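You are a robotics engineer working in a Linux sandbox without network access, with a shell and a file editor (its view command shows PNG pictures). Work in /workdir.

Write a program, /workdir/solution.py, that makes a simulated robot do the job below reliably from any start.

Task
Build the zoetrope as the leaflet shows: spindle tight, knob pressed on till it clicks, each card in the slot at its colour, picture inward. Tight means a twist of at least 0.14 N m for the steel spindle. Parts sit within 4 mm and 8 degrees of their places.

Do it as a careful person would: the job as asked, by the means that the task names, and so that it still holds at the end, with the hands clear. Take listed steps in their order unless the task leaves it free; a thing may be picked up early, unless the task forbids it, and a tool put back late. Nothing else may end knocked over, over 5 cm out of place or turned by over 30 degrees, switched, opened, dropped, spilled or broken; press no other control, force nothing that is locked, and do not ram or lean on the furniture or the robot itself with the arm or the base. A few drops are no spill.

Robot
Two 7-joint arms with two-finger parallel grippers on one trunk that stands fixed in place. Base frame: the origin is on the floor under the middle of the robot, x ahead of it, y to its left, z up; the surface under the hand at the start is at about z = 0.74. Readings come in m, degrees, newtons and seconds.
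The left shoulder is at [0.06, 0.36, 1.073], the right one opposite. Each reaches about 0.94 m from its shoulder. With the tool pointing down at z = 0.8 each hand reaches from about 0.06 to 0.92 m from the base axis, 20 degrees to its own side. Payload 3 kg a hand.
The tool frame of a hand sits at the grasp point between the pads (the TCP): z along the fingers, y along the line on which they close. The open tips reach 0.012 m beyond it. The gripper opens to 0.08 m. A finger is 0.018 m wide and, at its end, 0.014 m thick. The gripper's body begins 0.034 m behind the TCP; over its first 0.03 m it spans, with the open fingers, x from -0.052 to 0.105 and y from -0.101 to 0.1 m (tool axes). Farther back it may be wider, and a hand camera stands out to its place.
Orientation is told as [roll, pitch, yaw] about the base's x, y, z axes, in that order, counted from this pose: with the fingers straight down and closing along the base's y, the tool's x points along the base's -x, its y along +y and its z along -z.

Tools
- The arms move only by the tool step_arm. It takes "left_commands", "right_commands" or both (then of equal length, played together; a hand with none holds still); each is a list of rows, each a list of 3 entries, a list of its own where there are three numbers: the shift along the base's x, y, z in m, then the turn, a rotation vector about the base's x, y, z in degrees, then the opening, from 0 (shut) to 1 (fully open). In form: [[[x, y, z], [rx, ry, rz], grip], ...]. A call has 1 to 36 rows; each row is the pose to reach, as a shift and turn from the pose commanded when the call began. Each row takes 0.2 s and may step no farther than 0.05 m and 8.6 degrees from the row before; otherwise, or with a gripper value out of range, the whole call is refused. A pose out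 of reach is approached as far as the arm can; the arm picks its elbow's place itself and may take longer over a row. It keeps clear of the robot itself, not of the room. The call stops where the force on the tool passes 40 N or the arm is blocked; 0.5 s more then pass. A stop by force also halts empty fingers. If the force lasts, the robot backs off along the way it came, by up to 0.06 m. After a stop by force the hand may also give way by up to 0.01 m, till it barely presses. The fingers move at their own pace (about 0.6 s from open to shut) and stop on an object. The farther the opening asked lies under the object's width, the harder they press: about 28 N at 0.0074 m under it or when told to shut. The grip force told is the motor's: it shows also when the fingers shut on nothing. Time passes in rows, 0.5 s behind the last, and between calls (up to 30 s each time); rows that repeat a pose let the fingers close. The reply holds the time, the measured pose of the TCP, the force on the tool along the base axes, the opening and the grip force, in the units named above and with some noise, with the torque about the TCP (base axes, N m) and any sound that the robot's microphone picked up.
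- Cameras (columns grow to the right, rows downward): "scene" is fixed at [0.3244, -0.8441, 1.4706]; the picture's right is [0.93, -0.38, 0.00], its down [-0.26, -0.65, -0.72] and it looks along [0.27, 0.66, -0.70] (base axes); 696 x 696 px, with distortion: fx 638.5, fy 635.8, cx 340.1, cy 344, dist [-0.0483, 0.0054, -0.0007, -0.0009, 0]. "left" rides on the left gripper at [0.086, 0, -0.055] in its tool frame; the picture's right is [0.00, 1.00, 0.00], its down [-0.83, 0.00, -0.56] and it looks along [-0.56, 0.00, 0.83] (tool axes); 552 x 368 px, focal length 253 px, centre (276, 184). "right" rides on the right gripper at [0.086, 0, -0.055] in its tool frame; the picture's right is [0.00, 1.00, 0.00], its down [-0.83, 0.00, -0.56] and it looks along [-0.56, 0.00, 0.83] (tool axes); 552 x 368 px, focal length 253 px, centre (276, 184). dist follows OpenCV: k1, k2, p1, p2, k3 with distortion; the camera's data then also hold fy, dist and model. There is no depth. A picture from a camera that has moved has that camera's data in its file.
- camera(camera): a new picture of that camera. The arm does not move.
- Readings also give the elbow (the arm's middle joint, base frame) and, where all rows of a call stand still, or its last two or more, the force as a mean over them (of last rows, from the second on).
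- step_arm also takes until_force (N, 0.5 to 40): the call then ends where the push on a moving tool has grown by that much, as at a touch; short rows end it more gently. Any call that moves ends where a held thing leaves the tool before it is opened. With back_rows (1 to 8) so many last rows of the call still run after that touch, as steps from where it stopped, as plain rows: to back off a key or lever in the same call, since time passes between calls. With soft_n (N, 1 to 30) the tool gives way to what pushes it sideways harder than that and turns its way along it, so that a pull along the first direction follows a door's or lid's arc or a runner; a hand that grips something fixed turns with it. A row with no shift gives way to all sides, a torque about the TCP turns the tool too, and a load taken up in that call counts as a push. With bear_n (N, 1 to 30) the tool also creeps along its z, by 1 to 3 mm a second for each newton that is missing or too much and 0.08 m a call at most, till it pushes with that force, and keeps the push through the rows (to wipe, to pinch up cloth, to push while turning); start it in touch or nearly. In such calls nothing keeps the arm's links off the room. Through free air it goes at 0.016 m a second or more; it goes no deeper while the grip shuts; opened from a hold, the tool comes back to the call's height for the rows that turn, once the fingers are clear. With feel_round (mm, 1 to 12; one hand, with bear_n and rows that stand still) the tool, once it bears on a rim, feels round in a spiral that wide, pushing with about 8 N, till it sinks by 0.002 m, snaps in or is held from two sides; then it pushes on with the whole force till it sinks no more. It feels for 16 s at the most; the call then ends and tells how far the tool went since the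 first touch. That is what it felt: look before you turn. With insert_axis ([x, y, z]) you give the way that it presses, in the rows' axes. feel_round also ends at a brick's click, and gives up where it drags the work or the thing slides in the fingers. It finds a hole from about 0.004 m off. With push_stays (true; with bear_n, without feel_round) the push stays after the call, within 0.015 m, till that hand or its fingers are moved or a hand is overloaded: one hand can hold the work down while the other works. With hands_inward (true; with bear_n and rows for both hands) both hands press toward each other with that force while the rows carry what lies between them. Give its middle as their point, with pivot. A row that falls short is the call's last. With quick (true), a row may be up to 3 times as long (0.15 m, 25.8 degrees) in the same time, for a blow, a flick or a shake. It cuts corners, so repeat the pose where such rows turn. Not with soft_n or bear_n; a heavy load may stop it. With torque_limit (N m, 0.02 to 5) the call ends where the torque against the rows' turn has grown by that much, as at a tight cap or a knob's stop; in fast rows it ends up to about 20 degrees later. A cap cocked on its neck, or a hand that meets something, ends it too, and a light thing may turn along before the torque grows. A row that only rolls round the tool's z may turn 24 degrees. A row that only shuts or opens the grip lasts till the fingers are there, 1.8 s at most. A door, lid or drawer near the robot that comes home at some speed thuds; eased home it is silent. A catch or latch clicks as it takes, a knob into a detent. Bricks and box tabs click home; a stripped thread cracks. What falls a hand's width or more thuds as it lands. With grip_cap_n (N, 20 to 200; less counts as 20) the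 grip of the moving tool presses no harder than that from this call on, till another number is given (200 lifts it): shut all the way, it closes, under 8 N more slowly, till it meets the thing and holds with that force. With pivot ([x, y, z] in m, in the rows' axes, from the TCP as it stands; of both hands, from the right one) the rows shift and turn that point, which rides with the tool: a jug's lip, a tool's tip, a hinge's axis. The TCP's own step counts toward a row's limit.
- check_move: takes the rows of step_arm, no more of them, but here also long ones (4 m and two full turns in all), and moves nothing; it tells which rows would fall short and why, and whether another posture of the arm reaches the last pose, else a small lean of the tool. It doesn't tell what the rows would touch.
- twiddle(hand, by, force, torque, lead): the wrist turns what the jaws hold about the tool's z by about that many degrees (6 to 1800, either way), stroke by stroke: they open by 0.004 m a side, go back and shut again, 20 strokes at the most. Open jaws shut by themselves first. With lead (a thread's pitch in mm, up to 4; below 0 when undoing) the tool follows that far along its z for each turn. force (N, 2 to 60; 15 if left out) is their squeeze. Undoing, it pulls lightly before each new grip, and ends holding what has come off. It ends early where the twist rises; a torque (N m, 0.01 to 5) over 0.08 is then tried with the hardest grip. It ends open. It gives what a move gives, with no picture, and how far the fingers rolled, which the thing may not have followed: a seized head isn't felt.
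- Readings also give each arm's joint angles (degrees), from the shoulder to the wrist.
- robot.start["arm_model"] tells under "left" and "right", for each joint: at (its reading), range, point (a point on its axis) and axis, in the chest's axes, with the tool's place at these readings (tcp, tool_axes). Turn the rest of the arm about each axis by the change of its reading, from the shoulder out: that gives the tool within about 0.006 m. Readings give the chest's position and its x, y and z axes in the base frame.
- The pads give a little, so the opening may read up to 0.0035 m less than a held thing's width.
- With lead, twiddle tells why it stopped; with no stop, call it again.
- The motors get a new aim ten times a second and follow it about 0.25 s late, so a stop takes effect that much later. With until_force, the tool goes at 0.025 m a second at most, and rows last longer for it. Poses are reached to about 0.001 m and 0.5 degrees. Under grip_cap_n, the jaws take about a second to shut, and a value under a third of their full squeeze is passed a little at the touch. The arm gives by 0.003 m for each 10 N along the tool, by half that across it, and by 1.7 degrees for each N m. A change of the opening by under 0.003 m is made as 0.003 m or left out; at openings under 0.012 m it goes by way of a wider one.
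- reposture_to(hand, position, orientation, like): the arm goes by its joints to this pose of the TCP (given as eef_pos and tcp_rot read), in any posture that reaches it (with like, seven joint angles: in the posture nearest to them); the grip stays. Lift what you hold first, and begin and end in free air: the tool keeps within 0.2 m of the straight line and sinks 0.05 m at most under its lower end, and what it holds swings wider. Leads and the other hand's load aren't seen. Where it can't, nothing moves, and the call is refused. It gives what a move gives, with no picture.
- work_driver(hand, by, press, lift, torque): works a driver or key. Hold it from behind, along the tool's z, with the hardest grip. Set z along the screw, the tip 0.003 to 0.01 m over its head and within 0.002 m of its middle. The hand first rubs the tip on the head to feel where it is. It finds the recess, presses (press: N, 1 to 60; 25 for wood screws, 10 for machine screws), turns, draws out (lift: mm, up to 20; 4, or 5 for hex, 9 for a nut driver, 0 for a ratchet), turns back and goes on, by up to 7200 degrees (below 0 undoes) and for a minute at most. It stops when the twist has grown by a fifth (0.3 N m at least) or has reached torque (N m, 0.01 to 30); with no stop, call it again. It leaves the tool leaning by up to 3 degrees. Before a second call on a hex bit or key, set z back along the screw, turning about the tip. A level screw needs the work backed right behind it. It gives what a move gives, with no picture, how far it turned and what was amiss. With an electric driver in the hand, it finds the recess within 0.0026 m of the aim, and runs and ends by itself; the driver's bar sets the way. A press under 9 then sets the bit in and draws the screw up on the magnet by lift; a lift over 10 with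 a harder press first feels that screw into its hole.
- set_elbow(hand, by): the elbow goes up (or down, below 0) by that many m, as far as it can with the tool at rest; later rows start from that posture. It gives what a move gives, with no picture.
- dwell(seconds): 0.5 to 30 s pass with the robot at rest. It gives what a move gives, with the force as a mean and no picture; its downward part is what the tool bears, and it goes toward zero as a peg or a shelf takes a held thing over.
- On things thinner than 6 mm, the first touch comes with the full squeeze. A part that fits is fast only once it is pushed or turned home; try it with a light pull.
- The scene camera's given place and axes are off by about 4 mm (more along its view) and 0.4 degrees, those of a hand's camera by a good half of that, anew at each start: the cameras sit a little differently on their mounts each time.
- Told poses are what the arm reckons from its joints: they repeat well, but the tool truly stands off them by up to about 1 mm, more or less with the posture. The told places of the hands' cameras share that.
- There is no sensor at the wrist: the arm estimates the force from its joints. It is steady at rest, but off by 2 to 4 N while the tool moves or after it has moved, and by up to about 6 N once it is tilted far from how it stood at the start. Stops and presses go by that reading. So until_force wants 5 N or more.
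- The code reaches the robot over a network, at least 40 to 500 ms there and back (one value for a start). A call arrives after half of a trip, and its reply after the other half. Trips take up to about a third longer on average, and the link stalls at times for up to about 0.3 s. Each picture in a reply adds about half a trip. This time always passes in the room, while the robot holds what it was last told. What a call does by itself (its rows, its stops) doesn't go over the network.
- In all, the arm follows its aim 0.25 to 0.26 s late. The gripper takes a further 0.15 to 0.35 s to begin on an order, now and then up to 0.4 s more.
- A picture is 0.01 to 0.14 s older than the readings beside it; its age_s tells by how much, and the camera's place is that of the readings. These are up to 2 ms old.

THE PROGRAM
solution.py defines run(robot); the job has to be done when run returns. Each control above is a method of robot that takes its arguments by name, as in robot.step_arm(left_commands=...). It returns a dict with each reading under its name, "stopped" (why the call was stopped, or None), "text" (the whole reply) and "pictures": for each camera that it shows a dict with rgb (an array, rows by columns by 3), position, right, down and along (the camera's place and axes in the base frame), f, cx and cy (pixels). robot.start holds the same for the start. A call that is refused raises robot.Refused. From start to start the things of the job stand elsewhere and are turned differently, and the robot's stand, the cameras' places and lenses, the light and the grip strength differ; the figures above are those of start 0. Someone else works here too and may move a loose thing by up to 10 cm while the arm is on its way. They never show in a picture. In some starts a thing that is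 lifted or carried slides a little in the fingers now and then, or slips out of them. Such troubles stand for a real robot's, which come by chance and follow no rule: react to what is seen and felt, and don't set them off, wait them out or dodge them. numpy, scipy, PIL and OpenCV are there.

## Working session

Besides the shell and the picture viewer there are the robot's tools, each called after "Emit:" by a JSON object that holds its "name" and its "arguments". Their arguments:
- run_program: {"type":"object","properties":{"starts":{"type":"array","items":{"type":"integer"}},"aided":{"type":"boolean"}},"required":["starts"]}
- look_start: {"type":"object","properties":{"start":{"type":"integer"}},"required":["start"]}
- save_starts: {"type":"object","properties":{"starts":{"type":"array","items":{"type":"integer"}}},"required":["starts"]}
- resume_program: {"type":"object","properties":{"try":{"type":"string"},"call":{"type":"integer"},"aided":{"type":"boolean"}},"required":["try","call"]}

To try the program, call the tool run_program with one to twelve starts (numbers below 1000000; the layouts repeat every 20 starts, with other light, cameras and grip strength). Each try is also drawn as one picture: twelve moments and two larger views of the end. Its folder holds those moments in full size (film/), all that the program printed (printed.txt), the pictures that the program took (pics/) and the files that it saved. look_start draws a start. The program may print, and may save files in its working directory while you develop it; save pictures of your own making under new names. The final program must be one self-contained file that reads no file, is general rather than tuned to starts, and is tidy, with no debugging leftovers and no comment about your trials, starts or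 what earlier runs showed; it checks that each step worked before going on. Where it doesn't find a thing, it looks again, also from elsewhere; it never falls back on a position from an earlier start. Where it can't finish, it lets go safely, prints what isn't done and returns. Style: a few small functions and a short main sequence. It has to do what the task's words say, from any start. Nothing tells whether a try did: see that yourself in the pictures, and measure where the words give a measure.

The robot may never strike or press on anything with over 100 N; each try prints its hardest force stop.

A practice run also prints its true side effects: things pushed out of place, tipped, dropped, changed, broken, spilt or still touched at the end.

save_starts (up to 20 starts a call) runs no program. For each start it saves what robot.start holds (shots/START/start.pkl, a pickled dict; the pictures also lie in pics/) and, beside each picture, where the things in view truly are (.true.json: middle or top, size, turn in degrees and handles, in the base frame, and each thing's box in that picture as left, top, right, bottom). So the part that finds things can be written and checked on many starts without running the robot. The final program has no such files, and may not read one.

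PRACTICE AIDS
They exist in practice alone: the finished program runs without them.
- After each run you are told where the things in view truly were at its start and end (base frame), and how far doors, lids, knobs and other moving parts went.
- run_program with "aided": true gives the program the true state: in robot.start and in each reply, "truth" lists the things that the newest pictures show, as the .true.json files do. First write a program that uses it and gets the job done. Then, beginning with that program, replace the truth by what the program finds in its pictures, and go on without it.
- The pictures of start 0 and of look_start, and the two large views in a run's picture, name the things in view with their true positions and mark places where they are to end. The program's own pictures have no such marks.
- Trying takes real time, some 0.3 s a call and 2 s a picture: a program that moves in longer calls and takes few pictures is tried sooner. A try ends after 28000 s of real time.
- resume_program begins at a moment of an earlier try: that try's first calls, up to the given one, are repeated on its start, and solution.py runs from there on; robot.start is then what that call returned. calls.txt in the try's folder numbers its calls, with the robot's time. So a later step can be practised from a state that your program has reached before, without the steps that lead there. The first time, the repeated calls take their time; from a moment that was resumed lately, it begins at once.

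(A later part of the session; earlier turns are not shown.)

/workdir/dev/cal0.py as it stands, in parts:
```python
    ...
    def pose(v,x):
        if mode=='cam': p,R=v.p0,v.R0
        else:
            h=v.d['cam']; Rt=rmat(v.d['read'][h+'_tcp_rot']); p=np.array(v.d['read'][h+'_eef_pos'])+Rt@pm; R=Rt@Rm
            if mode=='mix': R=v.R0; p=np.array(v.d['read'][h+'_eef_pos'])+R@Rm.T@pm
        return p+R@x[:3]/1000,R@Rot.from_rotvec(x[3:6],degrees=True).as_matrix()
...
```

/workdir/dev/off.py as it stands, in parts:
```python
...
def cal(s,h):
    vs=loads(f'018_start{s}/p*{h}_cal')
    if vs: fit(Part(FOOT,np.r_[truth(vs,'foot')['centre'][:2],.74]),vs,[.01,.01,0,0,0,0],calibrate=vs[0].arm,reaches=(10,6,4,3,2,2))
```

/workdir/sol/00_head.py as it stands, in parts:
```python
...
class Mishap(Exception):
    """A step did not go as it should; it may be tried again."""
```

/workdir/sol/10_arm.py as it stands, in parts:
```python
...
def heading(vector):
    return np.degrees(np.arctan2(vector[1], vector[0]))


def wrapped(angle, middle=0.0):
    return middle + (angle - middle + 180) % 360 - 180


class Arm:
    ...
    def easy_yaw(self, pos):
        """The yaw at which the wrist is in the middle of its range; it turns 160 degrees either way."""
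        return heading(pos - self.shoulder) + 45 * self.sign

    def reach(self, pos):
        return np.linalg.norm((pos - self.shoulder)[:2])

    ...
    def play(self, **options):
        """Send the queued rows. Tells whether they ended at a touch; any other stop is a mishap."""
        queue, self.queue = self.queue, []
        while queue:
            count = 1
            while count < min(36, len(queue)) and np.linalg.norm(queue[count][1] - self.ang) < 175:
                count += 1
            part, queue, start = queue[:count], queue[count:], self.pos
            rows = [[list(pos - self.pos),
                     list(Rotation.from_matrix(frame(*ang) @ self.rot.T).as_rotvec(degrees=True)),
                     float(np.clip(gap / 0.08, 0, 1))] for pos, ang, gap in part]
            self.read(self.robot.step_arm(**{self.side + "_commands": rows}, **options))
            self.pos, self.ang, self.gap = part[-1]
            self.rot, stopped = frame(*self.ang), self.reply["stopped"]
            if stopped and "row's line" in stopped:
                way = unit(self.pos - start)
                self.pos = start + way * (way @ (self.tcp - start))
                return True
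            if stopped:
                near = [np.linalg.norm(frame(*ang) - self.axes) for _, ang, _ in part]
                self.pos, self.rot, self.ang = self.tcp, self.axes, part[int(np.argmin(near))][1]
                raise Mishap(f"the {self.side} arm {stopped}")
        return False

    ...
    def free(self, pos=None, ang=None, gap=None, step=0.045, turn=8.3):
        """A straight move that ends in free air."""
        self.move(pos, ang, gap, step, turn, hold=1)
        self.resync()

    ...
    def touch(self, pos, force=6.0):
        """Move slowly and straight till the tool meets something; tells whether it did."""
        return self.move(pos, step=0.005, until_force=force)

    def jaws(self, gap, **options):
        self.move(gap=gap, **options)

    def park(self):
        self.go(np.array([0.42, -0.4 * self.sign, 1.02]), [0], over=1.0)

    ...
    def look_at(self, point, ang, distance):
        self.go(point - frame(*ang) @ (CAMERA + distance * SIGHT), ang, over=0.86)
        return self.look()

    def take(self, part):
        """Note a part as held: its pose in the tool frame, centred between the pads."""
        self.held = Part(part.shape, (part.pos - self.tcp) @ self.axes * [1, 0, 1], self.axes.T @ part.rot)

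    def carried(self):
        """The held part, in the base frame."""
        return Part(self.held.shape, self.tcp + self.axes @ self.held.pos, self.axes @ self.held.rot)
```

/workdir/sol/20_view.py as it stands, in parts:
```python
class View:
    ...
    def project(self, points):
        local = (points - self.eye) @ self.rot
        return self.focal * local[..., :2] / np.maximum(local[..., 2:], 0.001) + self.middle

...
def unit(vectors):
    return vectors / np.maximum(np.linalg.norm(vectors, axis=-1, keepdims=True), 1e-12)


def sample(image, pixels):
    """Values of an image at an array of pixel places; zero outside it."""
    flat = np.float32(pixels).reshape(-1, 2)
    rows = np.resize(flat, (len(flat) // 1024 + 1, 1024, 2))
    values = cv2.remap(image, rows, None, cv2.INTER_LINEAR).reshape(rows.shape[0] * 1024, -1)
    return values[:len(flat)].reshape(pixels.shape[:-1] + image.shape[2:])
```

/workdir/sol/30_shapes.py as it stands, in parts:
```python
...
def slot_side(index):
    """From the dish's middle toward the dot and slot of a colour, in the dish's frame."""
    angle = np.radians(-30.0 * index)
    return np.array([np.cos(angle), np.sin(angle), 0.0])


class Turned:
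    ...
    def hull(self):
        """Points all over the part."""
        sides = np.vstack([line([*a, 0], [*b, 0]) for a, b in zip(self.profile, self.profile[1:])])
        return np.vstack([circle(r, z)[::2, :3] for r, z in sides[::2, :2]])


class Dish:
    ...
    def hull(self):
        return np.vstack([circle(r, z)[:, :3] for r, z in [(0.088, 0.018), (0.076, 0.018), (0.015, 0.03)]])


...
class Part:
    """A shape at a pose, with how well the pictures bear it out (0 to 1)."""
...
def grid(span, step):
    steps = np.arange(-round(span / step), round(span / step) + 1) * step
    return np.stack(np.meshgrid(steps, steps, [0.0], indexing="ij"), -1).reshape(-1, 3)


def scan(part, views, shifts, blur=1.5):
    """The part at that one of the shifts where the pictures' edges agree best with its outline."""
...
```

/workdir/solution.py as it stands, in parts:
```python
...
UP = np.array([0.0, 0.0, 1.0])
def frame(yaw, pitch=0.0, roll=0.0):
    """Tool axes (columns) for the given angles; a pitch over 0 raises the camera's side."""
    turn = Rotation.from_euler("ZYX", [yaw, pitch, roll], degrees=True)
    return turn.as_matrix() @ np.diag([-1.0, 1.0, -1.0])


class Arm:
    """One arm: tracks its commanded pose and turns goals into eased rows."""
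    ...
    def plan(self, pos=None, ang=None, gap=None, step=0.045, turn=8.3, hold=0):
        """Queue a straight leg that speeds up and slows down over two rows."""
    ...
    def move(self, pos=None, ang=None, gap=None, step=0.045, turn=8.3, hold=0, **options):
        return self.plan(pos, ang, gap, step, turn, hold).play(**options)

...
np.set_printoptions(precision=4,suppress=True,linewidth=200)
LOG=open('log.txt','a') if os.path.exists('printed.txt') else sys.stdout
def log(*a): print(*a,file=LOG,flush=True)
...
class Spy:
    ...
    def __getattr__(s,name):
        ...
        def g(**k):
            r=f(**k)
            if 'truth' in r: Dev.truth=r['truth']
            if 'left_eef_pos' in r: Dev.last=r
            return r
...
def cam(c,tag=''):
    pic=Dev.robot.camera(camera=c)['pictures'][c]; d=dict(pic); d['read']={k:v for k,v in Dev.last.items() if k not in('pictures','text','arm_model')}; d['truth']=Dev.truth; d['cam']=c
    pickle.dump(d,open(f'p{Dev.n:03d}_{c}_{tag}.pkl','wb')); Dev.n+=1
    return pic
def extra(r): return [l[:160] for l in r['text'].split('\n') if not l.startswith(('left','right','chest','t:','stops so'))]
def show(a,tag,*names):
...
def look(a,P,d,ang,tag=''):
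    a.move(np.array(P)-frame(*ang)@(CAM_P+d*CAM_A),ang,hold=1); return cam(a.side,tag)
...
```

```bash
cd /workdir; cat > sol/40_find.py <<'E'


def turned(yaw, tilt=0.0):
    """A part's axes: its own axis tilted from the vertical toward the heading yaw."""
    return Rotation.from_euler("ZY", [yaw, tilt], degrees=True).as_matrix()


def area(xs, ys, height, step):
    return np.stack(np.meshgrid(np.arange(*xs, step), np.arange(*ys, step), [height]), -1).reshape(-1, 3)


def apart(a, b):
    """Distance on the level."""
    return np.linalg.norm((a - b)[..., :2], axis=-1)


def blurred(image, sigma):
    return cv2.GaussianBlur(np.float32(image), (0, 0), sigma)


def redness(view, sigma=2):
    return blurred(view.lab[..., 1] / (view.lab[..., 0] + 20), sigma)


def yellowness(view, sigma=2):
    return blurred((view.lab[..., 2] - 0.5 * abs(view.lab[..., 1])) / (view.lab[..., 0] + 20), sigma)


def glitter(view):
    """High where edges of all directions meet on something small and colourless."""
    grain = view.grain(1.0)
    mixed = blurred(np.linalg.norm(grain, axis=2), 5) - np.linalg.norm(blurred(grain, 5), axis=2)
    mixed *= blurred(np.hypot(view.lab[..., 1], view.lab[..., 2]) < 16, 4)
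    return mixed - blurred(mixed, 25)


def from_above(views, measure, points, rank=0.5):
    """A measure of the pictures at points in space, at that rank among the views that see each."""
    values = []
    for view in views:
        pixels = view.project(points)
        values.append(np.where(sample(view.clear, pixels) > 0.99, sample(measure(view), pixels), np.inf))
    values = np.sort(values, axis=0)
    chosen = np.int32(np.maximum(np.isfinite(values).sum(0) - 1, 0) * rank)
    return np.nan_to_num(np.take_along_axis(values, chosen[None], 0)[0], posinf=0.0)


def facing(views, point, count=3):
    """The nearest views that show a point; the nearest of all, if none does."""
    views = sorted(views, key=lambda view: np.linalg.norm(view.eye - point))
    seeing = [view for view in views if sample(view.clear, view.project(point + grid(0.01, 0.01))).mean() > 0.6]
    return seeing[:count] or views[:1]


def ranked(parts):
    return sorted(parts, key=lambda part: -part.score)


def standing(part):
    return abs(part.axis[2]) > 0.9


def refit(part, views):
    """Fit a part at rest, keeping what its rest settles."""
    if not standing(part):
        return fit(part, views, [0.004, 0.004, 0.0007, 8, 8, 8])
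    if part.shape is CARD:
        return fit(part, views, [0.003, 0.003, 0, 0, 1, 2], part.rot)
    return fit(part, views, [0.004, 0.004, 0, 0, 0, 4 * (part.shape is DISH)])


def follow(part, views, span=0.006):
    """The part as the pictures show it now, if it is within a span of where it was."""
    return refit(scan(part, views, grid(span, 0.001)), views)


def rests(shape):
    """The ways a small part can come to rest: the height of its origin and its axes."""
    if shape is SPINDLE:
        lying = [(TABLE + 0.015, 101), (TABLE + 0.015, 78), (BOARD + 0.015, 101)]
        return [(BOARD + 0.007, turned(0))] + [(z, turned(yaw, tilt)) for z, tilt in lying for yaw in range(0, 360, 12)]
    flat = [(0.005, turned(0))] if shape is RING else [(0.009, turned(0)), (0.009, turned(0, 180))]
    on_edge = [(0.012, turned(yaw, 90)) for yaw in range(0, 180, 15)]
    return [(level + z, rot) for level in (TABLE, BOARD) for z, rot in flat + on_edge]


def spot_small(shape, views, points, others, count=6):
    """Finds of the spindle, ring or knob among the points and off the other parts, the best first."""
    values = from_above(views, {SPINDLE: glitter, RING: yellowness, KNOB: redness}[shape], points)
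    for other in others:
        values[apart(points, other.pos) < other.shape.radius + 0.003 + abs(other.pos[2] - BOARD) / 2] = 0
    finds, highest = [], values.max()
    while len(finds) < count and values.max() > 0.4 * highest:
        spot, value = points[values.argmax()], values.max()
        values[apart(points, spot) < 0.02] = 0
        near = facing(views, spot)
        trials = ranked(scan(Part(shape, [*spot[:2], z], rot), near, grid(0.012, 0.002), 2.0) for z, rot in rests(shape))
        finds.append(ranked(refit(trial, near) for trial in trials[:4])[0])
        if shape is not SPINDLE:
            finds[-1].score *= min(1.0, value / 0.5) ** 2
    return ranked(finds)


def spot_foot(views, points):
    red = from_above(views, lambda view: redness(view, 12), points)
    foot = Part(FOOT, [*points[red.argmax()][:2], TABLE])
    views = facing(views, foot.pos)
    return follow(scan(foot, views, grid(0.051, 0.003), 2.5), views, 0.003)


def spot_dish(views, points, level):
    """The dish on a level: the place and turn at which its ring of dots shows their colours."""
    ring = np.array([0.056 * slot_side(k / 6) for k in range(72)])
    places = np.c_[points[:, :2], np.full(len(points), level + 0.0055)][:, None] + ring
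    tones, weights = 0.0, 1e-6
    for view in views:
        pixels = view.project(places)
        clear = sample(view.clear, pixels)[..., None]
        tones, weights = tones + clear * sample(view.lab, pixels), weights + clear
    tones = (tones / weights)[:, (np.arange(72)[:, None] + 6 * np.arange(12)) % 72]
    tones -= tones.mean(2, keepdims=True)
    match = np.einsum("pykc,kc->py", tones, TONES - TONES.mean(0)) / (np.sqrt((tones ** 2).sum((2, 3))) + 50)
    place, turn = np.unravel_index(match.argmax(), match.shape)
    dish = Part(DISH, [*points[place][:2], level], turned(-5.0 * turn))
    return follow(dish, facing(views, dish.pos))


def spot_wood(views, points):
    """The points that lie on the wooden boards."""
    values = from_above(views, lambda view: yellowness(view, 0.7), points, rank=0.0)
    return points[values > np.percentile(values, [30, 95]).mean()]


def spot_cards(views, tiles):
    """The cards that stand among the tiles, the best first."""
    wood = lambda view: cv2.dilate(yellowness(view), np.ones((25, 25)))
    trials, cards = [], []
    for tile in tiles[from_above(views, wood, tiles - (RACK_TOP - BOARD) * UP) > 0.15]:
        near = facing(views, tile)
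        trials.append(ranked(scan(Part(CARD, tile, turned(yaw)), near, grid(0.021, 0.003))
                             for yaw in range(-60, 61, 10))[0])
    for card in ranked(follow(trial, facing(views, trial.pos), 0.002) for trial in ranked(trials)[:30]):
        if card.score > 0.42 and all(apart(card.pos, other.pos) > 0.04 for other in cards):
            cards.append(card)
    return cards


def card_tone(card, views):
    """A card's colour, freed of the light on it by the white of its picture."""
    tones = []
    for view in facing(views, card.pos - 0.03 * UP):
        patch = lambda *depths: sample(view.lab, view.project(card.at(area((0, 0.001), (-0.012, 0.012), 0, 0.002)[:, None]
                                                                      - np.linspace(*depths, 8)[:, None] * UP))).reshape(-1, 3)
        colour, white = np.median(patch(0.01, 0.03), axis=0), np.percentile(patch(0.044, 0.06)[:, 0], 75)
        tones.append((colour + [16, 0, 0]) * np.clip(102 / (white + 16), 0.8, 1.5) - [16, 0, 0])
    return np.median(tones, axis=0)


def name_cards(cards, views, colours):
    """Give each of the colours the card that suits it."""
    if not cards:
        return {}
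    tones = np.array([card_tone(card, views) for card in cards])
    cost = np.linalg.norm(tones[:, None] - np.array([COLOURS[colour] for colour in colours]), axis=2)
    return {colours[j]: cards[i] for i, j in zip(*linear_sum_assignment(cost ** 2)) if cost[i, j] < 40}
E
cat > sol/50_bench.py <<'E'


Grip = namedtuple("Grip", "pos ang gap width")
SURE = {FOOT: 0.45, SPINDLE: 0.33, RING: 0.35, KNOB: 0.35, DISH: 0.45, CARD: 0.35}  # scores that count as seen
HOLD = {FOOT: (0.036, 0.07), SPINDLE: (0.037, 0.026), RING: (0.0085, 0.036), KNOB: (0.009, 0.036),
        DISH: (0.022, 0.05), CARD: (-0.006, 0.022)}  # the TCP's height over an upright part's origin; the opening


class Bench:
    """The robot and what it knows of the table."""

    def __init__(self, robot):
        self.robot, self.left, self.right = robot, Arm(robot, "left"), Arm(robot, "right")
        self.arms = (self.left, self.right)
        self.foot = self.dish = self.wood = None
        self.guesses, self.cards, self.built = {}, {}, []

    def other(self, arm):
        return self.left if arm is self.right else self.right

    def arm_for(self, point):
        """The arm on that side of the table, with the other one out of its way."""
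        return self.use(self.right if point[1] < 0.13 else self.left)

    def use(self, arm):
        idle = self.other(arm)
        if abs(idle.pos[1]) < 0.3 or idle.pos[0] > 0.5:
            idle.park()
        return arm

    def obstacles(self, *but):
        """Points on everything that stands about, but for some shapes."""
        parts = [self.foot, self.dish, *[finds[0] for finds in self.guesses.values() if finds]]
        parts = [part for part in parts if part.shape not in but] + list(self.cards.values())
        return np.vstack([self.wood] + [part.at(part.shape.hull()) for part in parts])


def sweep(arm, xs, ys, attempt):
    """Pictures from a grid of places over the table, which differ from one attempt to the next."""
    views = []
    for row, y in enumerate(ys):
        for x in xs[::1 - 2 * (row % 2)]:
            arm.go(np.array([x + 0.02 * attempt, y + 0.04 * attempt, 0.99]), [15 * attempt * arm.sign], 0.0)
            views.append(arm.look())
    return views


def survey_parts(bench, attempt=0):
    """Look over the table for the foot and for the parts that are still loose."""
    arm = bench.use(bench.right)
    views = sweep(arm, (0.44, 0.62), (-0.49, -0.27, -0.05), attempt)
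    if "dish" in bench.built:
        bench.dish = spot_dish(views, area((0.44, 0.84), (-0.25, 0.25), 0, 0.005), SEATS["dish"])
    else:
        bench.foot = spot_foot(views, area((0.42, 0.88), (-0.3, 0.25), BOARD, 0.005))
        places = area((0.44, 0.86), (-0.64, 0.1), 0, 0.006)
        bench.dish = ranked(spot_dish(views, places, level) for level in (BOARD, TABLE))[0]
    if not arm.mount.any():
        fit(bench.dish, views, [0.004, 0.004, 0, 0, 0, 3], calibrate=arm)
    bench.wood = spot_wood(views, area((0.38, 0.9), (-0.66, 0.3), BOARD, 0.002))
    places = area((0.39, 0.82), (-0.62, 0.16), 0.76, 0.002)
    bench.guesses = {shape: spot_small(shape, views, places, [bench.foot, bench.dish])
                     for shape in (SPINDLE, RING, KNOB) if shape.name not in bench.built}


def survey_cards(bench, attempt=0):
    """Look over the rack for the cards that are still in it."""
    views = sweep(bench.use(bench.left), (0.46, 0.62), (0.38, 0.18), attempt)
    cards = spot_cards(views, area((0.42, 0.9), (0.03, 0.58), RACK_TOP, 0.042))
    wanted = [colour for colour in COLOURS if colour not in bench.built]
    bench.cards = name_cards([card for card in cards if apart(card.pos, bench.foot.pos) > 0.1], views, wanted)


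def survey(bench):
    for attempt in range(3):
        survey_parts(bench, attempt)
        if bench.foot.score > SURE[FOOT] and bench.dish.score > SURE[DISH]:
            break
    else:
        raise Mishap("the foot or the dish is not to be seen")
    survey_cards(bench)


def inspect(bench, guess):
    """Look at a loose part from two sides. Returns what is found near there, and the pictures."""
    arm, middle = bench.arm_for(guess.pos), np.r_[guess.pos[:2], 0.765]
    arm.gap = 0.08
    yaw = heading(middle - arm.shoulder)
    views = [arm.look_at(middle, [yaw + side, -10], 0.19) for side in (-35, 35)]
    if guess.shape is DISH:
        finds = ranked(spot_dish(views, middle + grid(0.12, 0.005), level) for level in (BOARD, TABLE))
    else:
        finds = spot_small(guess.shape, views, middle + grid(0.12, 0.002), [bench.foot, bench.dish], 3)
    return finds[0] if finds else Part(guess.shape, middle), views


def locate(bench, shape):
    """Find a loose part and measure it from close by; search the table anew if it has gone."""
    for attempt in range(3):
        for guess in [bench.dish] if shape is DISH else bench.guesses[shape][:attempt + 1]:
            for _ in range(2):
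                part, views = inspect(bench, guess)
                if part.score > SURE[shape] and apart(part.pos, guess.pos) < 0.025:
                    remember(bench, part)
                    return part, views
                guess = part if part.score > SURE[shape] else guess
        survey_parts(bench, attempt + 1)
    raise Mishap(f"the {shape.name} is not to be found")


def remember(bench, part):
    if part.shape is FOOT:
        bench.foot = part
    elif part.shape is DISH:
        bench.dish = part
    elif part.shape is not CARD:
        bench.guesses[part.shape] = [part]


def watch_base(bench, view):
    """Measure where the work stands: by its foot, or by its dish once that is on. Returns its axis."""
    on = "dish" in bench.built
    old = bench.dish if on else bench.foot
    base = follow(old, [view])
    if base.score < SURE[base.shape] or on and not dots_agree(base, view):
        places = old.pos * [1, 1, 0] + BOARD * UP + grid(0.13, 0.004)
        base = spot_dish([view], places, SEATS["dish"]) if on else spot_foot([view], places)
    if base.score < SURE[base.shape]:
        raise Mishap(f"the {base.shape.name} is out of sight")
    bench.foot = Part(FOOT, [*base.pos[:2], TABLE])
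    remember(bench, base)
    if apart(base.pos, old.pos) > 0.004:
        raise Mishap(f"the {base.shape.name} has moved")
    return base.pos * [1, 1, 0]


def dots_agree(dish, view):
    """Whether the dots show their colours where the dish's turn puts them."""
    pixels = view.project(dish.at([0.056 * slot_side(k) + 0.0055 * UP for k in range(12)]))
    seen = sample(view.clear, pixels) > 0.99
    misfit = lambda turn: np.median(np.linalg.norm((sample(view.lab, pixels) - np.roll(TONES, turn, 0))[seen, 1:], axis=1))
    return seen.sum() > 3 and min(range(12), key=misfit) == 0


def calibrate(bench, arm):
    """Fit the mount of an arm's camera to pictures of the foot from several sides and heights."""
    bench.use(arm)
    arm.gap, views = 0.08, []
    for shift, height, turn in [(-0.08, 0.9, -70), (0.08, 0.9, -70), (0, 0.83, -70), (0, 0.86, 20),
                                (0, 0.83, 110), (0, 0.92, 110)]:
        yaw = arm.easy_yaw(bench.foot.pos) + turn * arm.sign
        arm.go(bench.foot.pos * [1, 1, 0] + [0, shift * arm.sign, height], [yaw], over=0.83 if views else 0.92)
        views.append(arm.look())
    before = arm.mount
    bench.foot = spot_foot(views[-2:], bench.foot.pos + 0.02 * UP + grid(0.13, 0.005))
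    foot = fit(bench.foot, views, [0.01, 0.01, 0, 0, 0, 0], calibrate=arm, reaches=(12, 8, 5, 3, 2, 2))
    singles = [follow(foot, [view]) for view in views]
    if any(single.score < SURE[FOOT] or apart(single.pos, foot.pos) > 0.001 for single in singles):
        arm.mount = before
        raise Mishap("the pictures of the foot disagree")
    bench.foot = foot
E
cat > sol/60_hands.py <<'E'


def clearance(cloud, pos, ang, gap):
    """How near the hand comes to the points, at a pose."""
    boxes = [((-0.03, -0.1, -0.12), (0.03, 0.1, -0.034)), ((-0.052, -0.02, -0.073), (-0.03, 0.02, -0.038)),
             ((0.03, -0.015, -0.07), (0.105, 0.015, -0.04)), ((-0.055, -0.055, -0.25), (0.055, 0.055, -0.1)),
             ((-0.009, gap / 2, -0.008), (0.009, gap / 2 + 0.014, 0.012)),
             ((-0.011, gap / 2, -0.034), (0.011, gap / 2 + 0.028, -0.008))]
    local = (cloud[(cloud[:, 2] > pos[2] - 0.012) & (apart(cloud, pos) < 0.22)] - pos) @ frame(*ang)
    local[:, 1] = abs(local[:, 1])
    outside = [np.maximum(np.array(low) - local, local - np.array(high)).max(1) for low, high in boxes]
    return np.min(outside, initial=0.1)


def grips(arm, part):
    """The ways to take a part from where it rests."""
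    shape, (rise, gap), easy = part.shape, HOLD[part.shape], arm.easy_yaw(part.pos)
    if shape is CARD:
        return [Grip(part.at(rise * UP), (wrapped(heading(part.rot[:, 0]) + side, easy), 0, 0), gap, shape.width)
                for side in (-90, 90)]
    if standing(part):
        pos = part.pos + (rise if part.axis[2] > 0 else 0.012) * UP
        if arm.reach(pos) > 0.77:
            return [Grip(pos, (heading(pos - arm.shoulder), -25, 0), gap, shape.width)]
        return [Grip(pos, (yaw * arm.sign, 0, 0), gap, shape.width) for yaw in range(-75, 106, 15)]
    if shape is SPINDLE:
        slope = np.degrees(np.arcsin(part.axis[2]))
        angles = [(wrapped(heading(part.axis) - 90 * side, easy), 0, slope * side) for side in (1, -1)]
        return [Grip(part.pos - 0.0172 * frame(*ang)[:, 2], ang, 0.025, 0.014) for ang in angles]
    level = unit(part.axis * [1, 1, 0])
    return [Grip(part.pos + 0.004 * UP + shift * level, (wrapped(heading(level) + side, easy), -8, 0), gap, shape.width)
            for shift in (0, -0.003, 0.003, -0.006, 0.006) for side in (0, 180)]


def safest_grip(bench, arm, part):
    """Which of the grips keeps the hand clear of things, with its wrist at ease and its slim side ahead."""
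    cloud = bench.obstacles(part.shape)
    cloud = cloud[apart(cloud, part.pos) > part.shape.radius + 0.002]

    def merit(grip):
        strain = max(abs(grip.ang[0] - arm.easy_yaw(grip.pos)) - 150, 0) + 0.1 * abs(grip.ang[0])
        return min(clearance(cloud, *grip[:3]), 0.007) - 0.0001 * strain - 0.3 * apart(grip.pos, part.pos)

    return int(np.argmax([merit(grip) for grip in grips(arm, part)]))


def shut_on(arm, part, width):
    """Close the fingers on a part and make sure that it is between them."""
    arm.jaws(0.0)
    if not width - max(0.0012, 0.15 * width) < arm.width < width + 0.003:
        raise Mishap(f"the fingers missed the {part.shape.name}")
    arm.take(part)
    arm.grip_width = arm.width


def pick(bench, arm, part, views, choice):
    """Take a part with one of its grips, after a last look from right over it, and lift it."""
    grip = grips(arm, part)[choice]
    arm.go(grip.pos + 0.045 * UP, grip.ang, grip.gap)
    view = arm.look()
    now = follow(part, [view], 0.008)
    if now.score < SURE[part.shape] or apart(now.pos, part.pos) > (0.003 if views else 0.009):
        raise Mishap(f"the {part.shape.name} is no longer where it was")
    part = refit(part, views + [view]) if views else now
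    grip = grips(arm, part)[choice]
    arm.free(grip.pos + 0.028 * UP, [wrapped(grip.ang[0], arm.ang[0]), *grip.ang[1:]])
    if arm.touch(grip.pos, 7):
        if arm.tcp[2] - grip.pos[2] > 0.003:
            raise Mishap(f"the fingers met something over the {part.shape.name}")
        arm.move(arm.pos + 0.001 * UP)
    shut_on(arm, part, grip.width)
    arm.plan(arm.pos + 0.02 * UP, step=0.01).free(arm.pos + 0.06 * UP)


def holder(bench):
    """The arm that has a part between its fingers, if any."""
    for arm in bench.arms:
        if arm.held and arm.width < 0.5 * arm.grip_width:
            arm.held = None
    return next((arm for arm in bench.arms if arm.held), None)


def regard(arm, view):
    """Measure how the held part sits in the fingers now, in case it has slid."""
    if arm.width < 0.5 * arm.grip_width:
        raise Mishap(f"the {arm.held.shape.name} has slipped out")
    spread = [0.001, 0.0003, 0.001, 0.3, 2, 0.3 * (arm.held.shape is CARD)]
    part = fit(arm.carried(), [view], spread, arm.axes)
    arm.take(part)


def release(arm, gap, back):
    """Open the fingers and draw the hand back along itself."""
    arm.jaws(gap)
    arm.held = None
    arm.plan(arm.pos - 0.015 * arm.axes[:, 2], step=0.008).free(arm.pos - back * arm.axes[:, 2])


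def free_place(bench, arm, ang, gap, near):
    """A place on the table, near a point, where the hand has room at an orientation."""
    cloud = bench.obstacles(arm.held.shape)[::3]
    places = area((0.45, 0.7), (-0.55, 0.2), TABLE + 0.014, 0.025)
    room = [min(clearance(cloud, place, ang, gap), apart(cloud, place).min() - 0.04, 0.02) for place in places]
    return places[np.argmax(np.array(room) - 0.01 * apart(places, near))]


def lay_flat(bench, arm):
    """Set a ring or knob that was taken on its edge down aslant, so that it settles on its face."""
    ang, shape = (170 * arm.sign, 44, 0), arm.held.shape
    place = free_place(bench, arm, ang, 0.05, arm.shoulder + [0.42, 0.2 * arm.sign, 0])
    arm.go(place + 0.03 * UP, ang)
    arm.touch(place - 0.004 * UP, 5)
    arm.move(arm.pos + 0.001 * UP)
    remember(bench, arm.carried())
    release(arm, 0.045, 0.07)
    arm.free([*arm.pos[:2], 0.92])


def hand_over(bench, giver):
    """Pass a lying spindle or an upturned knob to the other hand, which takes it from its top."""
    taker, shape, sign = bench.other(giver), giver.held.shape, giver.sign
    if shape is SPINDLE:
        giving, taking = (0 if giver.held.axis[1] * sign > 0 else 180 * sign, 0, 0), (-90 * sign, -102, 0)
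    else:
        giving, taking = (0, 0, 90 * sign), (90 * sign, 90, 0)
    rise, gap = HOLD[shape]
    giver.go(np.array([0.5, -0.02 * sign, 1.04]), giving, over=1.0)
    view = giver.look()
    regard(giver, view)
    way = frame(*taking)[:, 2]
    taker.go(giver.carried().at(rise * UP) - 0.09 * way, taking, gap, over=1.0)
    part = giver.carried()
    taker.free(part.at(rise * UP) - 0.04 * way)
    if taker.touch(part.at(rise * UP), 7):
        taker.free(taker.pos - 0.09 * way)
        raise Mishap(f"the other hand bumped into the {shape.name}")
    try:
        shut_on(taker, part, shape.width)
    except Mishap:
        release(taker, gap, 0.09)
        raise
    release(giver, 0.045, 0.06)
    giver.free(giver.pos - [0, 0.1 * sign, 0])
    giver.park()
    taker.free(taker.pos + [0, 0.05 * sign, 0], [0])


def fetch(bench, shape):
    """Get a part into a hand, the right way up. Returns that arm."""
    for _ in range(6):
        arm = holder(bench)
        if arm is None:
            part, views = locate(bench, shape)
            arm = views[0].arm
            pick(bench, arm, part, views, safest_grip(bench, arm, part))
        elif arm.held.axis[2] < -0.8:
            return bench.use(arm)
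        elif shape is SPINDLE or arm.held.axis[2] > 0.8:
            hand_over(bench, arm)
        else:
            lay_flat(bench, arm)
    raise Mishap(f"the {shape.name} does not come the right way up")


def upright(arm, yaw):
    """The tool's orientation at which the held part stands upright."""
    return yaw, np.degrees(np.arctan2(arm.held.axis[0], -arm.held.axis[2])), 0.0


def carry(arm, goal, yaw, over=0.92):
    """Bring the held part's origin to a point, upright."""
    ang = upright(arm, yaw)
    arm.go(goal - frame(*ang) @ arm.held.pos, ang, over=over)


def lower(arm, goal, yaw, entry, slack):
    """Lower the held part from just over its entry to the goal, feeling for the hole if it stands on a rim."""
    carry(arm, np.r_[goal[:2], entry + 0.004], yaw)
    arm.free(arm.pos + (goal - arm.carried().pos) * [1, 1, 0])
    above = lambda: arm.carried().pos[2] - goal[2]
    arm.touch(arm.pos - above() * UP)
    if above() > slack:
        arm.move(hold=2, bear_n=8, feel_round=4)
        arm.pos = arm.tcp
        arm.touch(arm.pos - above() * UP)
    if above() > slack:
        raise Mishap(f"the {arm.held.shape.name} does not go in")
E
cat > sol/70_steps.py <<'E'


def place_foot(bench):
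    """Draw the foot nearer if it stands too far for the hands to work all round it."""
    if bench.left.reach(bench.foot.pos) < 0.71 and bench.right.reach(bench.foot.pos) < 0.73:
        return
    arm = bench.use(bench.right)
    if not holder(bench):
        view = arm.look_at(bench.foot.pos + 0.02 * UP, [heading(bench.foot.pos - arm.shoulder), 10], 0.26)
        bench.foot = spot_foot([view], bench.foot.pos + 0.02 * UP + grid(0.13, 0.005))
        pick(bench, arm, bench.foot, [], safest_grip(bench, arm, bench.foot))
    cloud, places = bench.obstacles(FOOT)[::3], area((0.5, 0.74), (-0.15, 0.16), TABLE, 0.01)
    room = [min(np.min(apart(cloud, place) - 0.065 - (cloud[:, 2] > 0.8) * 0.05), 0.04)
            - max(bench.left.reach(place) - 0.68, bench.right.reach(place) - 0.7, 0)
            - 0.05 * apart(place, bench.foot.pos) for place in places]
    goal = places[np.argmax(room)]
    carry(arm, goal + 0.015 * UP, arm.ang[0], over=0.83)
    arm.touch(arm.pos - 0.02 * UP, 8)
    bench.foot = Part(FOOT, [*arm.carried().pos[:2], TABLE])
    release(arm, 0.07, 0.07)


def over_base(bench, arm, height, yaw):
    """Carry the held part over the spindle's place, and measure both there. Returns that place."""
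    carry(arm, bench.foot.pos * [1, 1, 0] + height * UP, yaw)
    view = arm.look()
    regard(arm, view)
    return watch_base(bench, view)


def stroke(arm, middle):
    """Turn the gripped spindle clockwise through the wrist's range, bearing down on it."""
    arm.move(ang=(middle - 155, *arm.ang[1:]), turn=8.3 if abs(arm.ang[1]) > 0.01 else 23, bear_n=12)


def start_spindle(bench):
    """Set the spindle's stub in the foot and give it a first turn, so that the thread catches."""
    arm = fetch(bench, SPINDLE)
    middle, caught = arm.easy_yaw(bench.foot.pos), SEATS["spindle"] + THREAD
    axis = over_base(bench, arm, 0.83, middle + 155)
    lower(arm, axis + (caught - 0.003) * UP, middle + 155, caught + 0.0015, 0.006)
    stroke(arm, middle)
    if arm.carried().pos[2] > caught:
        arm.move(ang=(middle + 155, *arm.ang[1:]))
        raise Mishap("the spindle's thread does not catch")
    arm.jaws(0.026)
    arm.held, bench.screwing = None, arm
    bench.guesses.pop(SPINDLE)


def screw_spindle(bench):
    """Screw the spindle down by its shaft, stroke by stroke, till its collar lies on the foot."""
    arm, height = bench.screwing, SEATS["spindle"] + THREAD
    middle, (rise, gap) = arm.easy_yaw(bench.foot.pos), HOLD[SPINDLE]
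    for _ in range(14):
        arm.go(bench.foot.pos * [1, 1, 0] + (height + rise) * UP, [arm.ang[0]], gap)
        arm.free(ang=[middle + 155], turn=23)
        view = arm.look()
        axis = watch_base(bench, view)
        spindle = scan(Part(SPINDLE, axis + SEATS["spindle"] * UP), [view], np.arange(-0.001, 0.01, 0.0003)[:, None] * UP)
        height = fit(spindle, [view], [0, 0, 0.001, 0, 0, 0], reaches=(3, 2)).pos[2]
        arm.free(axis + (height + rise) * UP)
        shut_on(arm, spindle, SPINDLE.width)
        stroke(arm, middle)
        arm.jaws(gap)
        arm.held = None
        if height - SEATS["spindle"] < 0.65 * PITCH:
            return arm.free([*arm.pos[:2], 0.92])
    raise Mishap("the spindle does not screw down")


def tighten_spindle(bench):
    """Turn the spindle by its collar, with a light grip that slips once it is tight, till that is felt twice."""
    arm = bench.use(bench.right)
    arm.go(bench.foot.pos * [1, 1, 0] + 0.9 * UP, [arm.easy_yaw(bench.foot.pos) + 100], 0.048)
    collar, cloud = watch_base(bench, arm.look()) + 0.7915 * UP, bench.obstacles(FOOT, SPINDLE)
    room = lambda yaw: min(0.01, *[clearance(cloud, collar, (yaw - turn, 55), 0.048) for turn in (0, 20, 45)])
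    yaw = max(arm.easy_yaw(collar) + np.arange(135, 60, -15), key=room)
    back = collar - 0.05 * frame(yaw, 55)[:, 2]
    arm.go(back, (yaw, 55), over=0.9)
    felt = 0
    for _ in range(12):
        arm.free(collar, (yaw, 55), step=0.012)
        arm.jaws(0.0, grip_cap_n=22)
        if not 0.024 < arm.width < 0.031:
            break
        arm.plan(collar - 0.005 * UP, step=0.002).move(ang=(yaw - 45, 55), turn=4, hold=2)
        loaded = arm.torque[2]
        arm.move(gap=0.048, hold=2)
        felt = felt + 1 if abs(loaded - arm.torque[2]) > 0.16 else 0
        if felt == 2:
            break
    arm.jaws(0.048, grip_cap_n=200)
    arm.plan(arm.pos - 0.05 * arm.axes[:, 2], step=0.015).free([*arm.pos[:2] - 0.05 * arm.axes[:2, 2], 0.92])
    if felt < 2:
        raise Mishap("the spindle does not feel tight")


def seated(bench, arm, shape):
    """Check by a picture that a ring or knob sits in its place."""
    view = arm.look()
    part = follow(Part(shape, watch_base(bench, view) + SEATS[shape.name] * UP), [view], 0.001)
    if part.score < SURE[shape] or apart(part.pos, bench.foot.pos) > 0.0025:
        raise Mishap(f"the {shape.name} does not sit in its place")
    bench.guesses.pop(shape)


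def fit_ring(bench):
    """Thread the ring on the spindle and let it go just over the collar."""
    arm = fetch(bench, RING)
    yaw = heading(bench.foot.pos - arm.shoulder)
    axis = over_base(bench, arm, 0.87, yaw)
    lower(arm, axis + (SPINDLE_TIP - 0.031 - arm.held.pos[2]) * UP, yaw, SPINDLE_TIP + 0.005, 0.01)
    release(arm, 0.04, 0.07)
    seated(bench, arm, RING)


def fit_dish(bench):
    """Thread the dish on the spindle; it hides the foot from its own hand, so the other one watches that."""
    arm = fetch(bench, DISH)
    yaw, watcher = heading(bench.foot.pos - arm.shoulder), bench.other(arm)
    carry(arm, bench.foot.pos * [1, 1, 0] + 0.88 * UP, yaw)
    regard(arm, arm.look())
    view = watcher.look_at(bench.foot.pos + 0.02 * UP, [-80 * arm.sign, 25], 0.33)
    known = bench.foot
    if apart(watch_base(bench, view), known.pos) < 0.002:
        bench.foot = known
    lower(arm, bench.foot.pos * [1, 1, 0] + (SEATS["dish"] - 0.002) * UP, yaw, SPINDLE_TIP, 0.006)
    release(arm, 0.05, 0.09)
    dish = spot_dish([arm.look()], bench.foot.pos + grid(0.02, 0.004), SEATS["dish"])
    if dish.score < SURE[DISH] or apart(dish.pos, bench.foot.pos) > 0.003:
        raise Mishap("the dish does not sit in its place")
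    bench.dish = dish


def fit_knob(bench):
    """Set the knob on the spindle's tip and press it till it clicks."""
    arm = fetch(bench, KNOB)
    yaw = heading(bench.foot.pos - arm.shoulder)
    axis = over_base(bench, arm, 0.885, yaw)
    lower(arm, axis + (SEATS["knob"] - 0.001) * UP, yaw, SPINDLE_TIP + 0.009, 0.006)
    for depth in (0.008, 0.002, 0.002):
        arm.move(arm.pos - depth * UP, step=0.001, hold=1)
        if "snap" in arm.reply["text"]:
            break
    else:
        raise Mishap("the knob does not click")
    arm.move(arm.tcp, step=0.004)
    release(arm, 0.04, 0.06)
    seated(bench, arm, KNOB)


def slot_of(dish, colour):
    """The card of a colour as it is to stand, its picture inward."""
    side = dish.rot @ slot_side(list(COLOURS).index(colour))
    return Part(CARD, np.r_[(dish.pos + SLOT_RING * side)[:2], SEATS["card"]], turned(heading(side)))


def fetch_card(bench, arm, colour):
    """Take a card from the rack, from the side that leaves the wrist most at ease there and at its slot."""
    for attempt in range(3):
        if colour in bench.cards:
            card, slot = bench.cards.pop(colour), slot_of(bench.dish, colour)
            turn = heading(slot.rot[:, 0]) - heading(card.rot[:, 0])
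            strains = [max(abs(grip.ang[0] - arm.easy_yaw(card.pos)),
                           abs(wrapped(grip.ang[0] + turn - arm.easy_yaw(slot.pos)))) for grip in grips(arm, card)]
            return pick(bench, arm, card, [], int(np.argmin(strains)))
        survey_cards(bench, attempt)
    raise Mishap(f"the {colour} card is not to be found")


def fit_card(bench, colour):
    """Stand a card in the slot at its colour."""
    arm = bench.use(bench.left)
    if not holder(bench):
        fetch_card(bench, arm, colour)
    yaw_at = lambda slot: wrapped(heading(slot.rot[:, 0]) - 90 * np.sign(arm.held.rot[1, 0]), arm.easy_yaw(slot.pos))
    slot = slot_of(bench.dish, colour)
    carry(arm, slot.pos + 0.035 * UP, yaw_at(slot), over=0.98)
    view = arm.look()
    regard(arm, view)
    watch_base(bench, view)
    slot = slot_of(bench.dish, colour)
    lower(arm, slot.pos - 0.002 * UP, yaw_at(slot), SEATS["card"] + 0.013, 0.006)
    release(arm, 0.016, 0.05)
    view = arm.look()
    watch_base(bench, view)
    slot = slot_of(bench.dish, colour)
    leans = [Part(CARD, slot.at([0.084 * np.sin(np.radians(lean)), 0, 0]), turned(heading(slot.rot[:, 0]), lean))
             for lean in range(-6, 7)]
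    if ranked(scan(card, [view], grid(0.001, 0.001), 1.0) for card in leans)[0].score < SURE[CARD]:
        raise Mishap(f"the {colour} card does not stand in its slot")
E
cat > sol/90_main.py <<'E'


def recover(bench):
    """After a mishap, take the hands up into free air; an empty one opens first."""
    holder(bench)
    for arm in bench.arms:
        if arm.pos[2] < 0.9:
            if not arm.held and arm.gap < 0.015:
                arm.jaws(arm.width + 0.015)
            arm.plan(arm.pos + 0.02 * UP, step=0.01).free([*arm.pos[:2], 0.94])


def attempt(bench, name, step, *args):
    """Do a step, starting it anew after a mishap. Tells whether it is done."""
    for _ in range(5):
        try:
            step(bench, *args)
            bench.built.append(name)
            return True
        except Mishap as mishap:
            print(f"{name}: {mishap}")
            recover(bench)
    return False


def run(robot):
    bench = Bench(robot)
    steps = [("survey", survey), ("foot", place_foot), ("right camera", calibrate, bench.right),
             ("left camera", calibrate, bench.left), ("spindle", start_spindle), ("screwing", screw_spindle),
             ("tightening", tighten_spindle), ("ring", fit_ring), ("dish", fit_dish), ("knob", fit_knob)]
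    cards = [(colour, fit_card, colour) for colour in COLOURS]
    if all(attempt(bench, *step) for step in steps):
        for card in cards:
            attempt(bench, *card)
    for arm in bench.arms:
        arm.park()
    missing = [name for name, *_ in steps + cards if name not in bench.built]
    print("Not done: " + ", ".join(missing) if missing else "The zoetrope is built.")
E
cat > dev/hook1.py <<'E'


# ---- dev hook
import os, sys, pickle, time, traceback, copy
np.set_printoptions(precision=4,suppress=True,linewidth=250)
LOG=open('log.txt','a') if os.path.exists('printed.txt') else sys.stdout
def log(*a): print(*a,file=LOG,flush=True)
class Dev: truth=None; n=0; calls=0; t=0; known={}
class Spy:
    def __init__(s,robot): s._r=robot; s.start=robot.start; s.Refused=robot.Refused; Dev.truth=robot.start.get('truth'); Dev.last=robot.start
    def __getattr__(s,name):
        f=getattr(s._r,name)
        def g(**k):
            r=f(**k); Dev.calls+=1
            if r.get('truth'): Dev.truth=r['truth']
            if 'left_eef_pos' in r:
                Dev.last=r; Dev.t=r['t']
                ex=[l[:200] for l in r['text'].split('\n') if not l.startswith(('left','right','chest','t:','stops so','stopped','truth'))]
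                if ex and any(ex): log('      text',Dev.calls,ex)
                if r['stopped'] and "row's line" not in r['stopped']: log('      STOP',Dev.calls,r['stopped'][:200])
            if name=='camera':
                c=k['camera']; d=dict(r['pictures'][c]); a=getattr(Dev.bench,c)
                d.update(read={k:v for k,v in Dev.last.items() if k not in('pictures','text','arm_model','truth')},truth=Dev.truth,cam=c,mount=a.mount,shifts=a.shifts[:12],held=a.held and (a.held.shape.name,a.held.pos,a.held.rot),call=Dev.calls)
                tag=sys._getframe(2).f_code.co_name; tag=sys._getframe(3).f_code.co_name if tag=='look_at' else tag
                pickle.dump(d,open(f'p{Dev.n:03d}_{c}_{tag}.pkl','wb')); Dev.n+=1
            return r
        return g
TO={'foot':-.017,'spindle':-.021,'dish':-.015,'card':.042}
def terr(p):
    if p is None: return 'None'
    s=f'{p.shape.name} {p.pos} ax{p.axis.round(2)} s{p.score:.2f}'
    c=[t for t in Dev.truth or [] if p.shape.name in t['name'].split()[-1:]]
    if c:
        o=p.pos-TO.get(p.shape.name,0)*p.axis; t=min(c,key=lambda t:np.linalg.norm(t['centre']-o)); s+=f" err{((o-t['centre'])*1000).round(1)} tilt{t['tilt']}"
    return s
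def wrap(name,after):
    f=globals()[name]
    def g(*a,**k):
        r=f(*a,**k)
        try: log('  ',f'#{Dev.calls} p{Dev.n-1}',name,after(r,*a))
        except Exception: log(traceback.format_exc())
        return r
    globals()[name]=g
wrap('survey_parts',lambda r,b,*a:'\n      '.join([terr(b.foot),terr(b.dish)]+[terr(g[0])+' '+str([round(float(p.score),2) for p in g[1:]]) for g in b.guesses.values() if g]))
wrap('survey_cards',lambda r,b,*a:' '.join(f'{n}{c.pos[:2].round(2)}{c.score:.2f}' for n,c in b.cards.items()))
wrap('calibrate',lambda r,b,a:f'{terr(b.foot)} {(a.mount[:3]*1000).round(1)} {np.degrees(a.mount[3:]).round(2)}')
wrap('inspect',lambda r,*a:terr(r[0]))
wrap('shut_on',lambda r,a,p,w:f'{terr(p)} w{a.width} ang{a.ang.round()} held{(a.held.pos*1000).round(1)}')
wrap('watch_base',lambda r,b,v:terr(b.dish if 'dish' in b.built else b.foot))
wrap('lower',lambda r,a,g,*x:f'{terr(a.carried())} above{(a.carried().pos[2]-g[2])*1000:.1f} F{a.force}')
wrap('stroke',lambda r,a,m:f'{terr(a.carried())} F{a.force} T{a.torque[2]}')
_regard=regard
def regard(arm,view):
    h=arm.held; e=terr(arm.carried()); _regard(arm,view)
    log('  ',f'#{Dev.calls} p{Dev.n-1} regard',e[e.find('err'):],'->',terr(scan(arm.carried(),[view],grid(0,1),1.0)),'d',((arm.held.pos-h.pos)*1000).round(1),'pitch',round(upright(arm,0)[1],1))
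_attempt=attempt
def attempt(bench,name,*a):
    Dev.bench=bench; log(f'== {name} #{Dev.calls} t{Dev.t} real{time.time()-Dev.t0:.0f}'); save_state(bench,name)
    r=_attempt(bench,name,*a)
    if name==STOP_AFTER: raise SystemExit
    return r
def print(*a,file=None,**k):
    import builtins
    if file is None: builtins.print(*a); log('!!',f'#{Dev.calls}',*a)
    else: builtins.print(*a,file=file,**k)
def save_state(b,name): pass
STOP_AFTER=None
_run=run
def run(robot):
    Dev.t0=time.time()
    try: _run(Spy(robot))
    except SystemExit: pass
    except Exception: log(traceback.format_exc()); raise
    log('end',Dev.t,Dev.calls,time.time()-Dev.t0)
E
cat > dev/mk3.sh <<'E'
#!/bin/bash
# mk3.sh [extra.py...] : solution = sol/* + hook + extras
cd /workdir; cat sol/*.py dev/hook1.py "$@" > solution.py; python -m py_compile solution.py
E
chmod +x dev/mk3.sh; dev/mk3.sh; python -m pyflakes solution.py 2>/dev/null | head
```

```text
(no output)
```

Emit:
{"name": "run_program", "arguments": {"starts": [8], "aided": true}}

```text
start 8: the program crashed; ended at 650 s after 382 calls; force stops 0; side effects: zoetrope dish is still touched; picture: runs/019_start8/film.png
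truly, at the start (base frame, m): zoetrope foot middle [0.635, 0.064, 0.757], turned -48.0 degrees; brass bearing ring middle [0.503, -0.194, 0.763], turned -103.0 degrees; red zoetrope card middle [0.552, 0.433, 0.788], turned -100.0 degrees; orange zoetrope card middle [0.591, 0.28, 0.788], turned -100.0 degrees; yellow zoetrope card middle [0.734, 0.327, 0.788], turned -100.0 degrees; green zoetrope card middle [0.617, 0.422, 0.788], turned -100.0 degrees; teal zoetrope card middle [0.656, 0.268, 0.788], turned -100.0 degrees; blue zoetrope card middle [0.539, 0.362, 0.788], turned -100.0 degrees; purple zoetrope card middle [0.682, 0.41, 0.788], turned -100.0 degrees; pink zoetrope card middle [0.721, 0.257, 0.788], turned -100.0 degrees; brown zoetrope card middle [0.604, 0.351, 0.788], turned -100.0 degrees; grey zoetrope card middle [0.747, 0.398, 0.788], turned -100.0 degrees; white zoetrope card middle [0.526, 0.292, 0.788], turned -100.0 degrees; black zoetrope card middle [0.669, 0.339, 0.788], turned -100.0 degrees; slotted zoetrope dish middle [0.73, -0.376, 0.773], turned 32.0 degrees; steel spindle middle [0.522, -0.244, 0.786], turned -99.0 degrees
truly, at the end (base frame, m): zoetrope foot middle [0.637, 0.067, 0.757], turned -54.0 degrees; brass bearing ring middle [0.637, 0.067, 0.793], turned -66.0 degrees; orange zoetrope card middle [0.591, 0.28, 0.788], turned -100.0 degrees; yellow zoetrope card middle [0.734, 0.327, 0.788], turned -100.0 degrees; green zoetrope card middle [0.617, 0.422, 0.788], turned -100.0 degrees; teal zoetrope card middle [0.656, 0.268, 0.788], turned -100.0 degrees; blue zoetrope card middle [0.539, 0.362, 0.788], turned -100.0 degrees; purple zoetrope card middle [0.682, 0.41, 0.788], turned -100.0 degrees; pink zoetrope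 card middle [0.721, 0.257, 0.788], turned -100.0 degrees; brown zoetrope card middle [0.604, 0.351, 0.788], turned -100.0 degrees; grey zoetrope card middle [0.747, 0.398, 0.788], turned -100.0 degrees; white zoetrope card middle [0.526, 0.292, 0.788], turned -100.0 degrees; black zoetrope card middle [0.669, 0.339, 0.788], turned -100.0 degrees; slotted zoetrope dish middle [0.637, 0.066, 0.895], turned 68.0 degrees; steel spindle middle [0.637, 0.067, 0.802], turned 131.0 degrees; spindle knob middle [0.531, -0.355, 0.767], turned 42.0 degrees
screwing: the spindle does not screw down
screwing: the spindle does not screw down
dish: the foot is out of sight
Traceback (most recent call last):
  File "solution.py", line 1205, in run
    try: _run(Spy(robot))
         ~~~~^^^^^^^^^^^^
  File "solution.py", line 1128, in run
    if all(attempt(bench, *step) for step in steps):
       ~~~^^^^^^^^^^^^^^^^^^^^^^^^^^^^^^^^^^^^^^^^^
  File "solution.py", line 1128, in <genexpr>
    if all(attempt(bench, *step) for step in steps):
           ~~~~~~~^^^^^^^^^^^^^^
  File "solution.py", line 1193, in attempt
    r=_attempt(bench,name,*a)
  File "solution.py", line 1113, in attempt
    step(bench, *args)
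    ~~~~^^^^^^^^^^^^^^
  File "solution.py", line 1024, in fit_dish
    arm = fetch(bench, DISH)
  File "solution.py", line 874, in fetch
    return bench.use(arm)
           ~~~~~~~~~^^^^^
  File "solution.py", line 584, in use
    idle.park()
    ~~~~~~~~~^^
  File "solution.py", line 141, in park
    self.go(np.array([0.42, -0.4 * self.sign, 1.02]), [0], over=1.0)
    ~~~~~~~^^^^^^^^^^^^^^^^^^^^^^^^^^^^^^^^^^^^^^^^^^^^^^^^^^^^^^^^^
  File "solution.py", line 131, in go
    self.free(pos, ang, gap)
    ~~~~~~~~~^^^^^^^^^^^^^^^
  File "solution.py", line 120, in free
    self.move(pos, ang, gap, step, turn, hold=1)
    ~~~~~~~~~^^^^^^^^^^^^^^^^^^^^^^^^^^^^^^^^^^^
  File "solution.py", line 110, in move
    return self.plan(pos, ang, gap, step, turn, hold).play(**options)
           ~~~~~~~~~~~~~~~~~~~~~~~~~~~~~~~~~~~~~~~~~~~~~~~^^^^^^^^^^^
  File "solution.py", line 96, in play
    self.read(self.robot.step_arm(**{self.side + "_commands": rows}, **options))
              ~~~~~~~~~~~~~~~~~~~^^^^^^^^^^^^^^^^^^^^^^^^^^^^^^^^^^^^^^^^^^^^^^
  File "solution.py", line 1148, in g
    r=f(**k); Dev.calls+=1
Refused: row 1 steps farther than a row can; nothing moved
```

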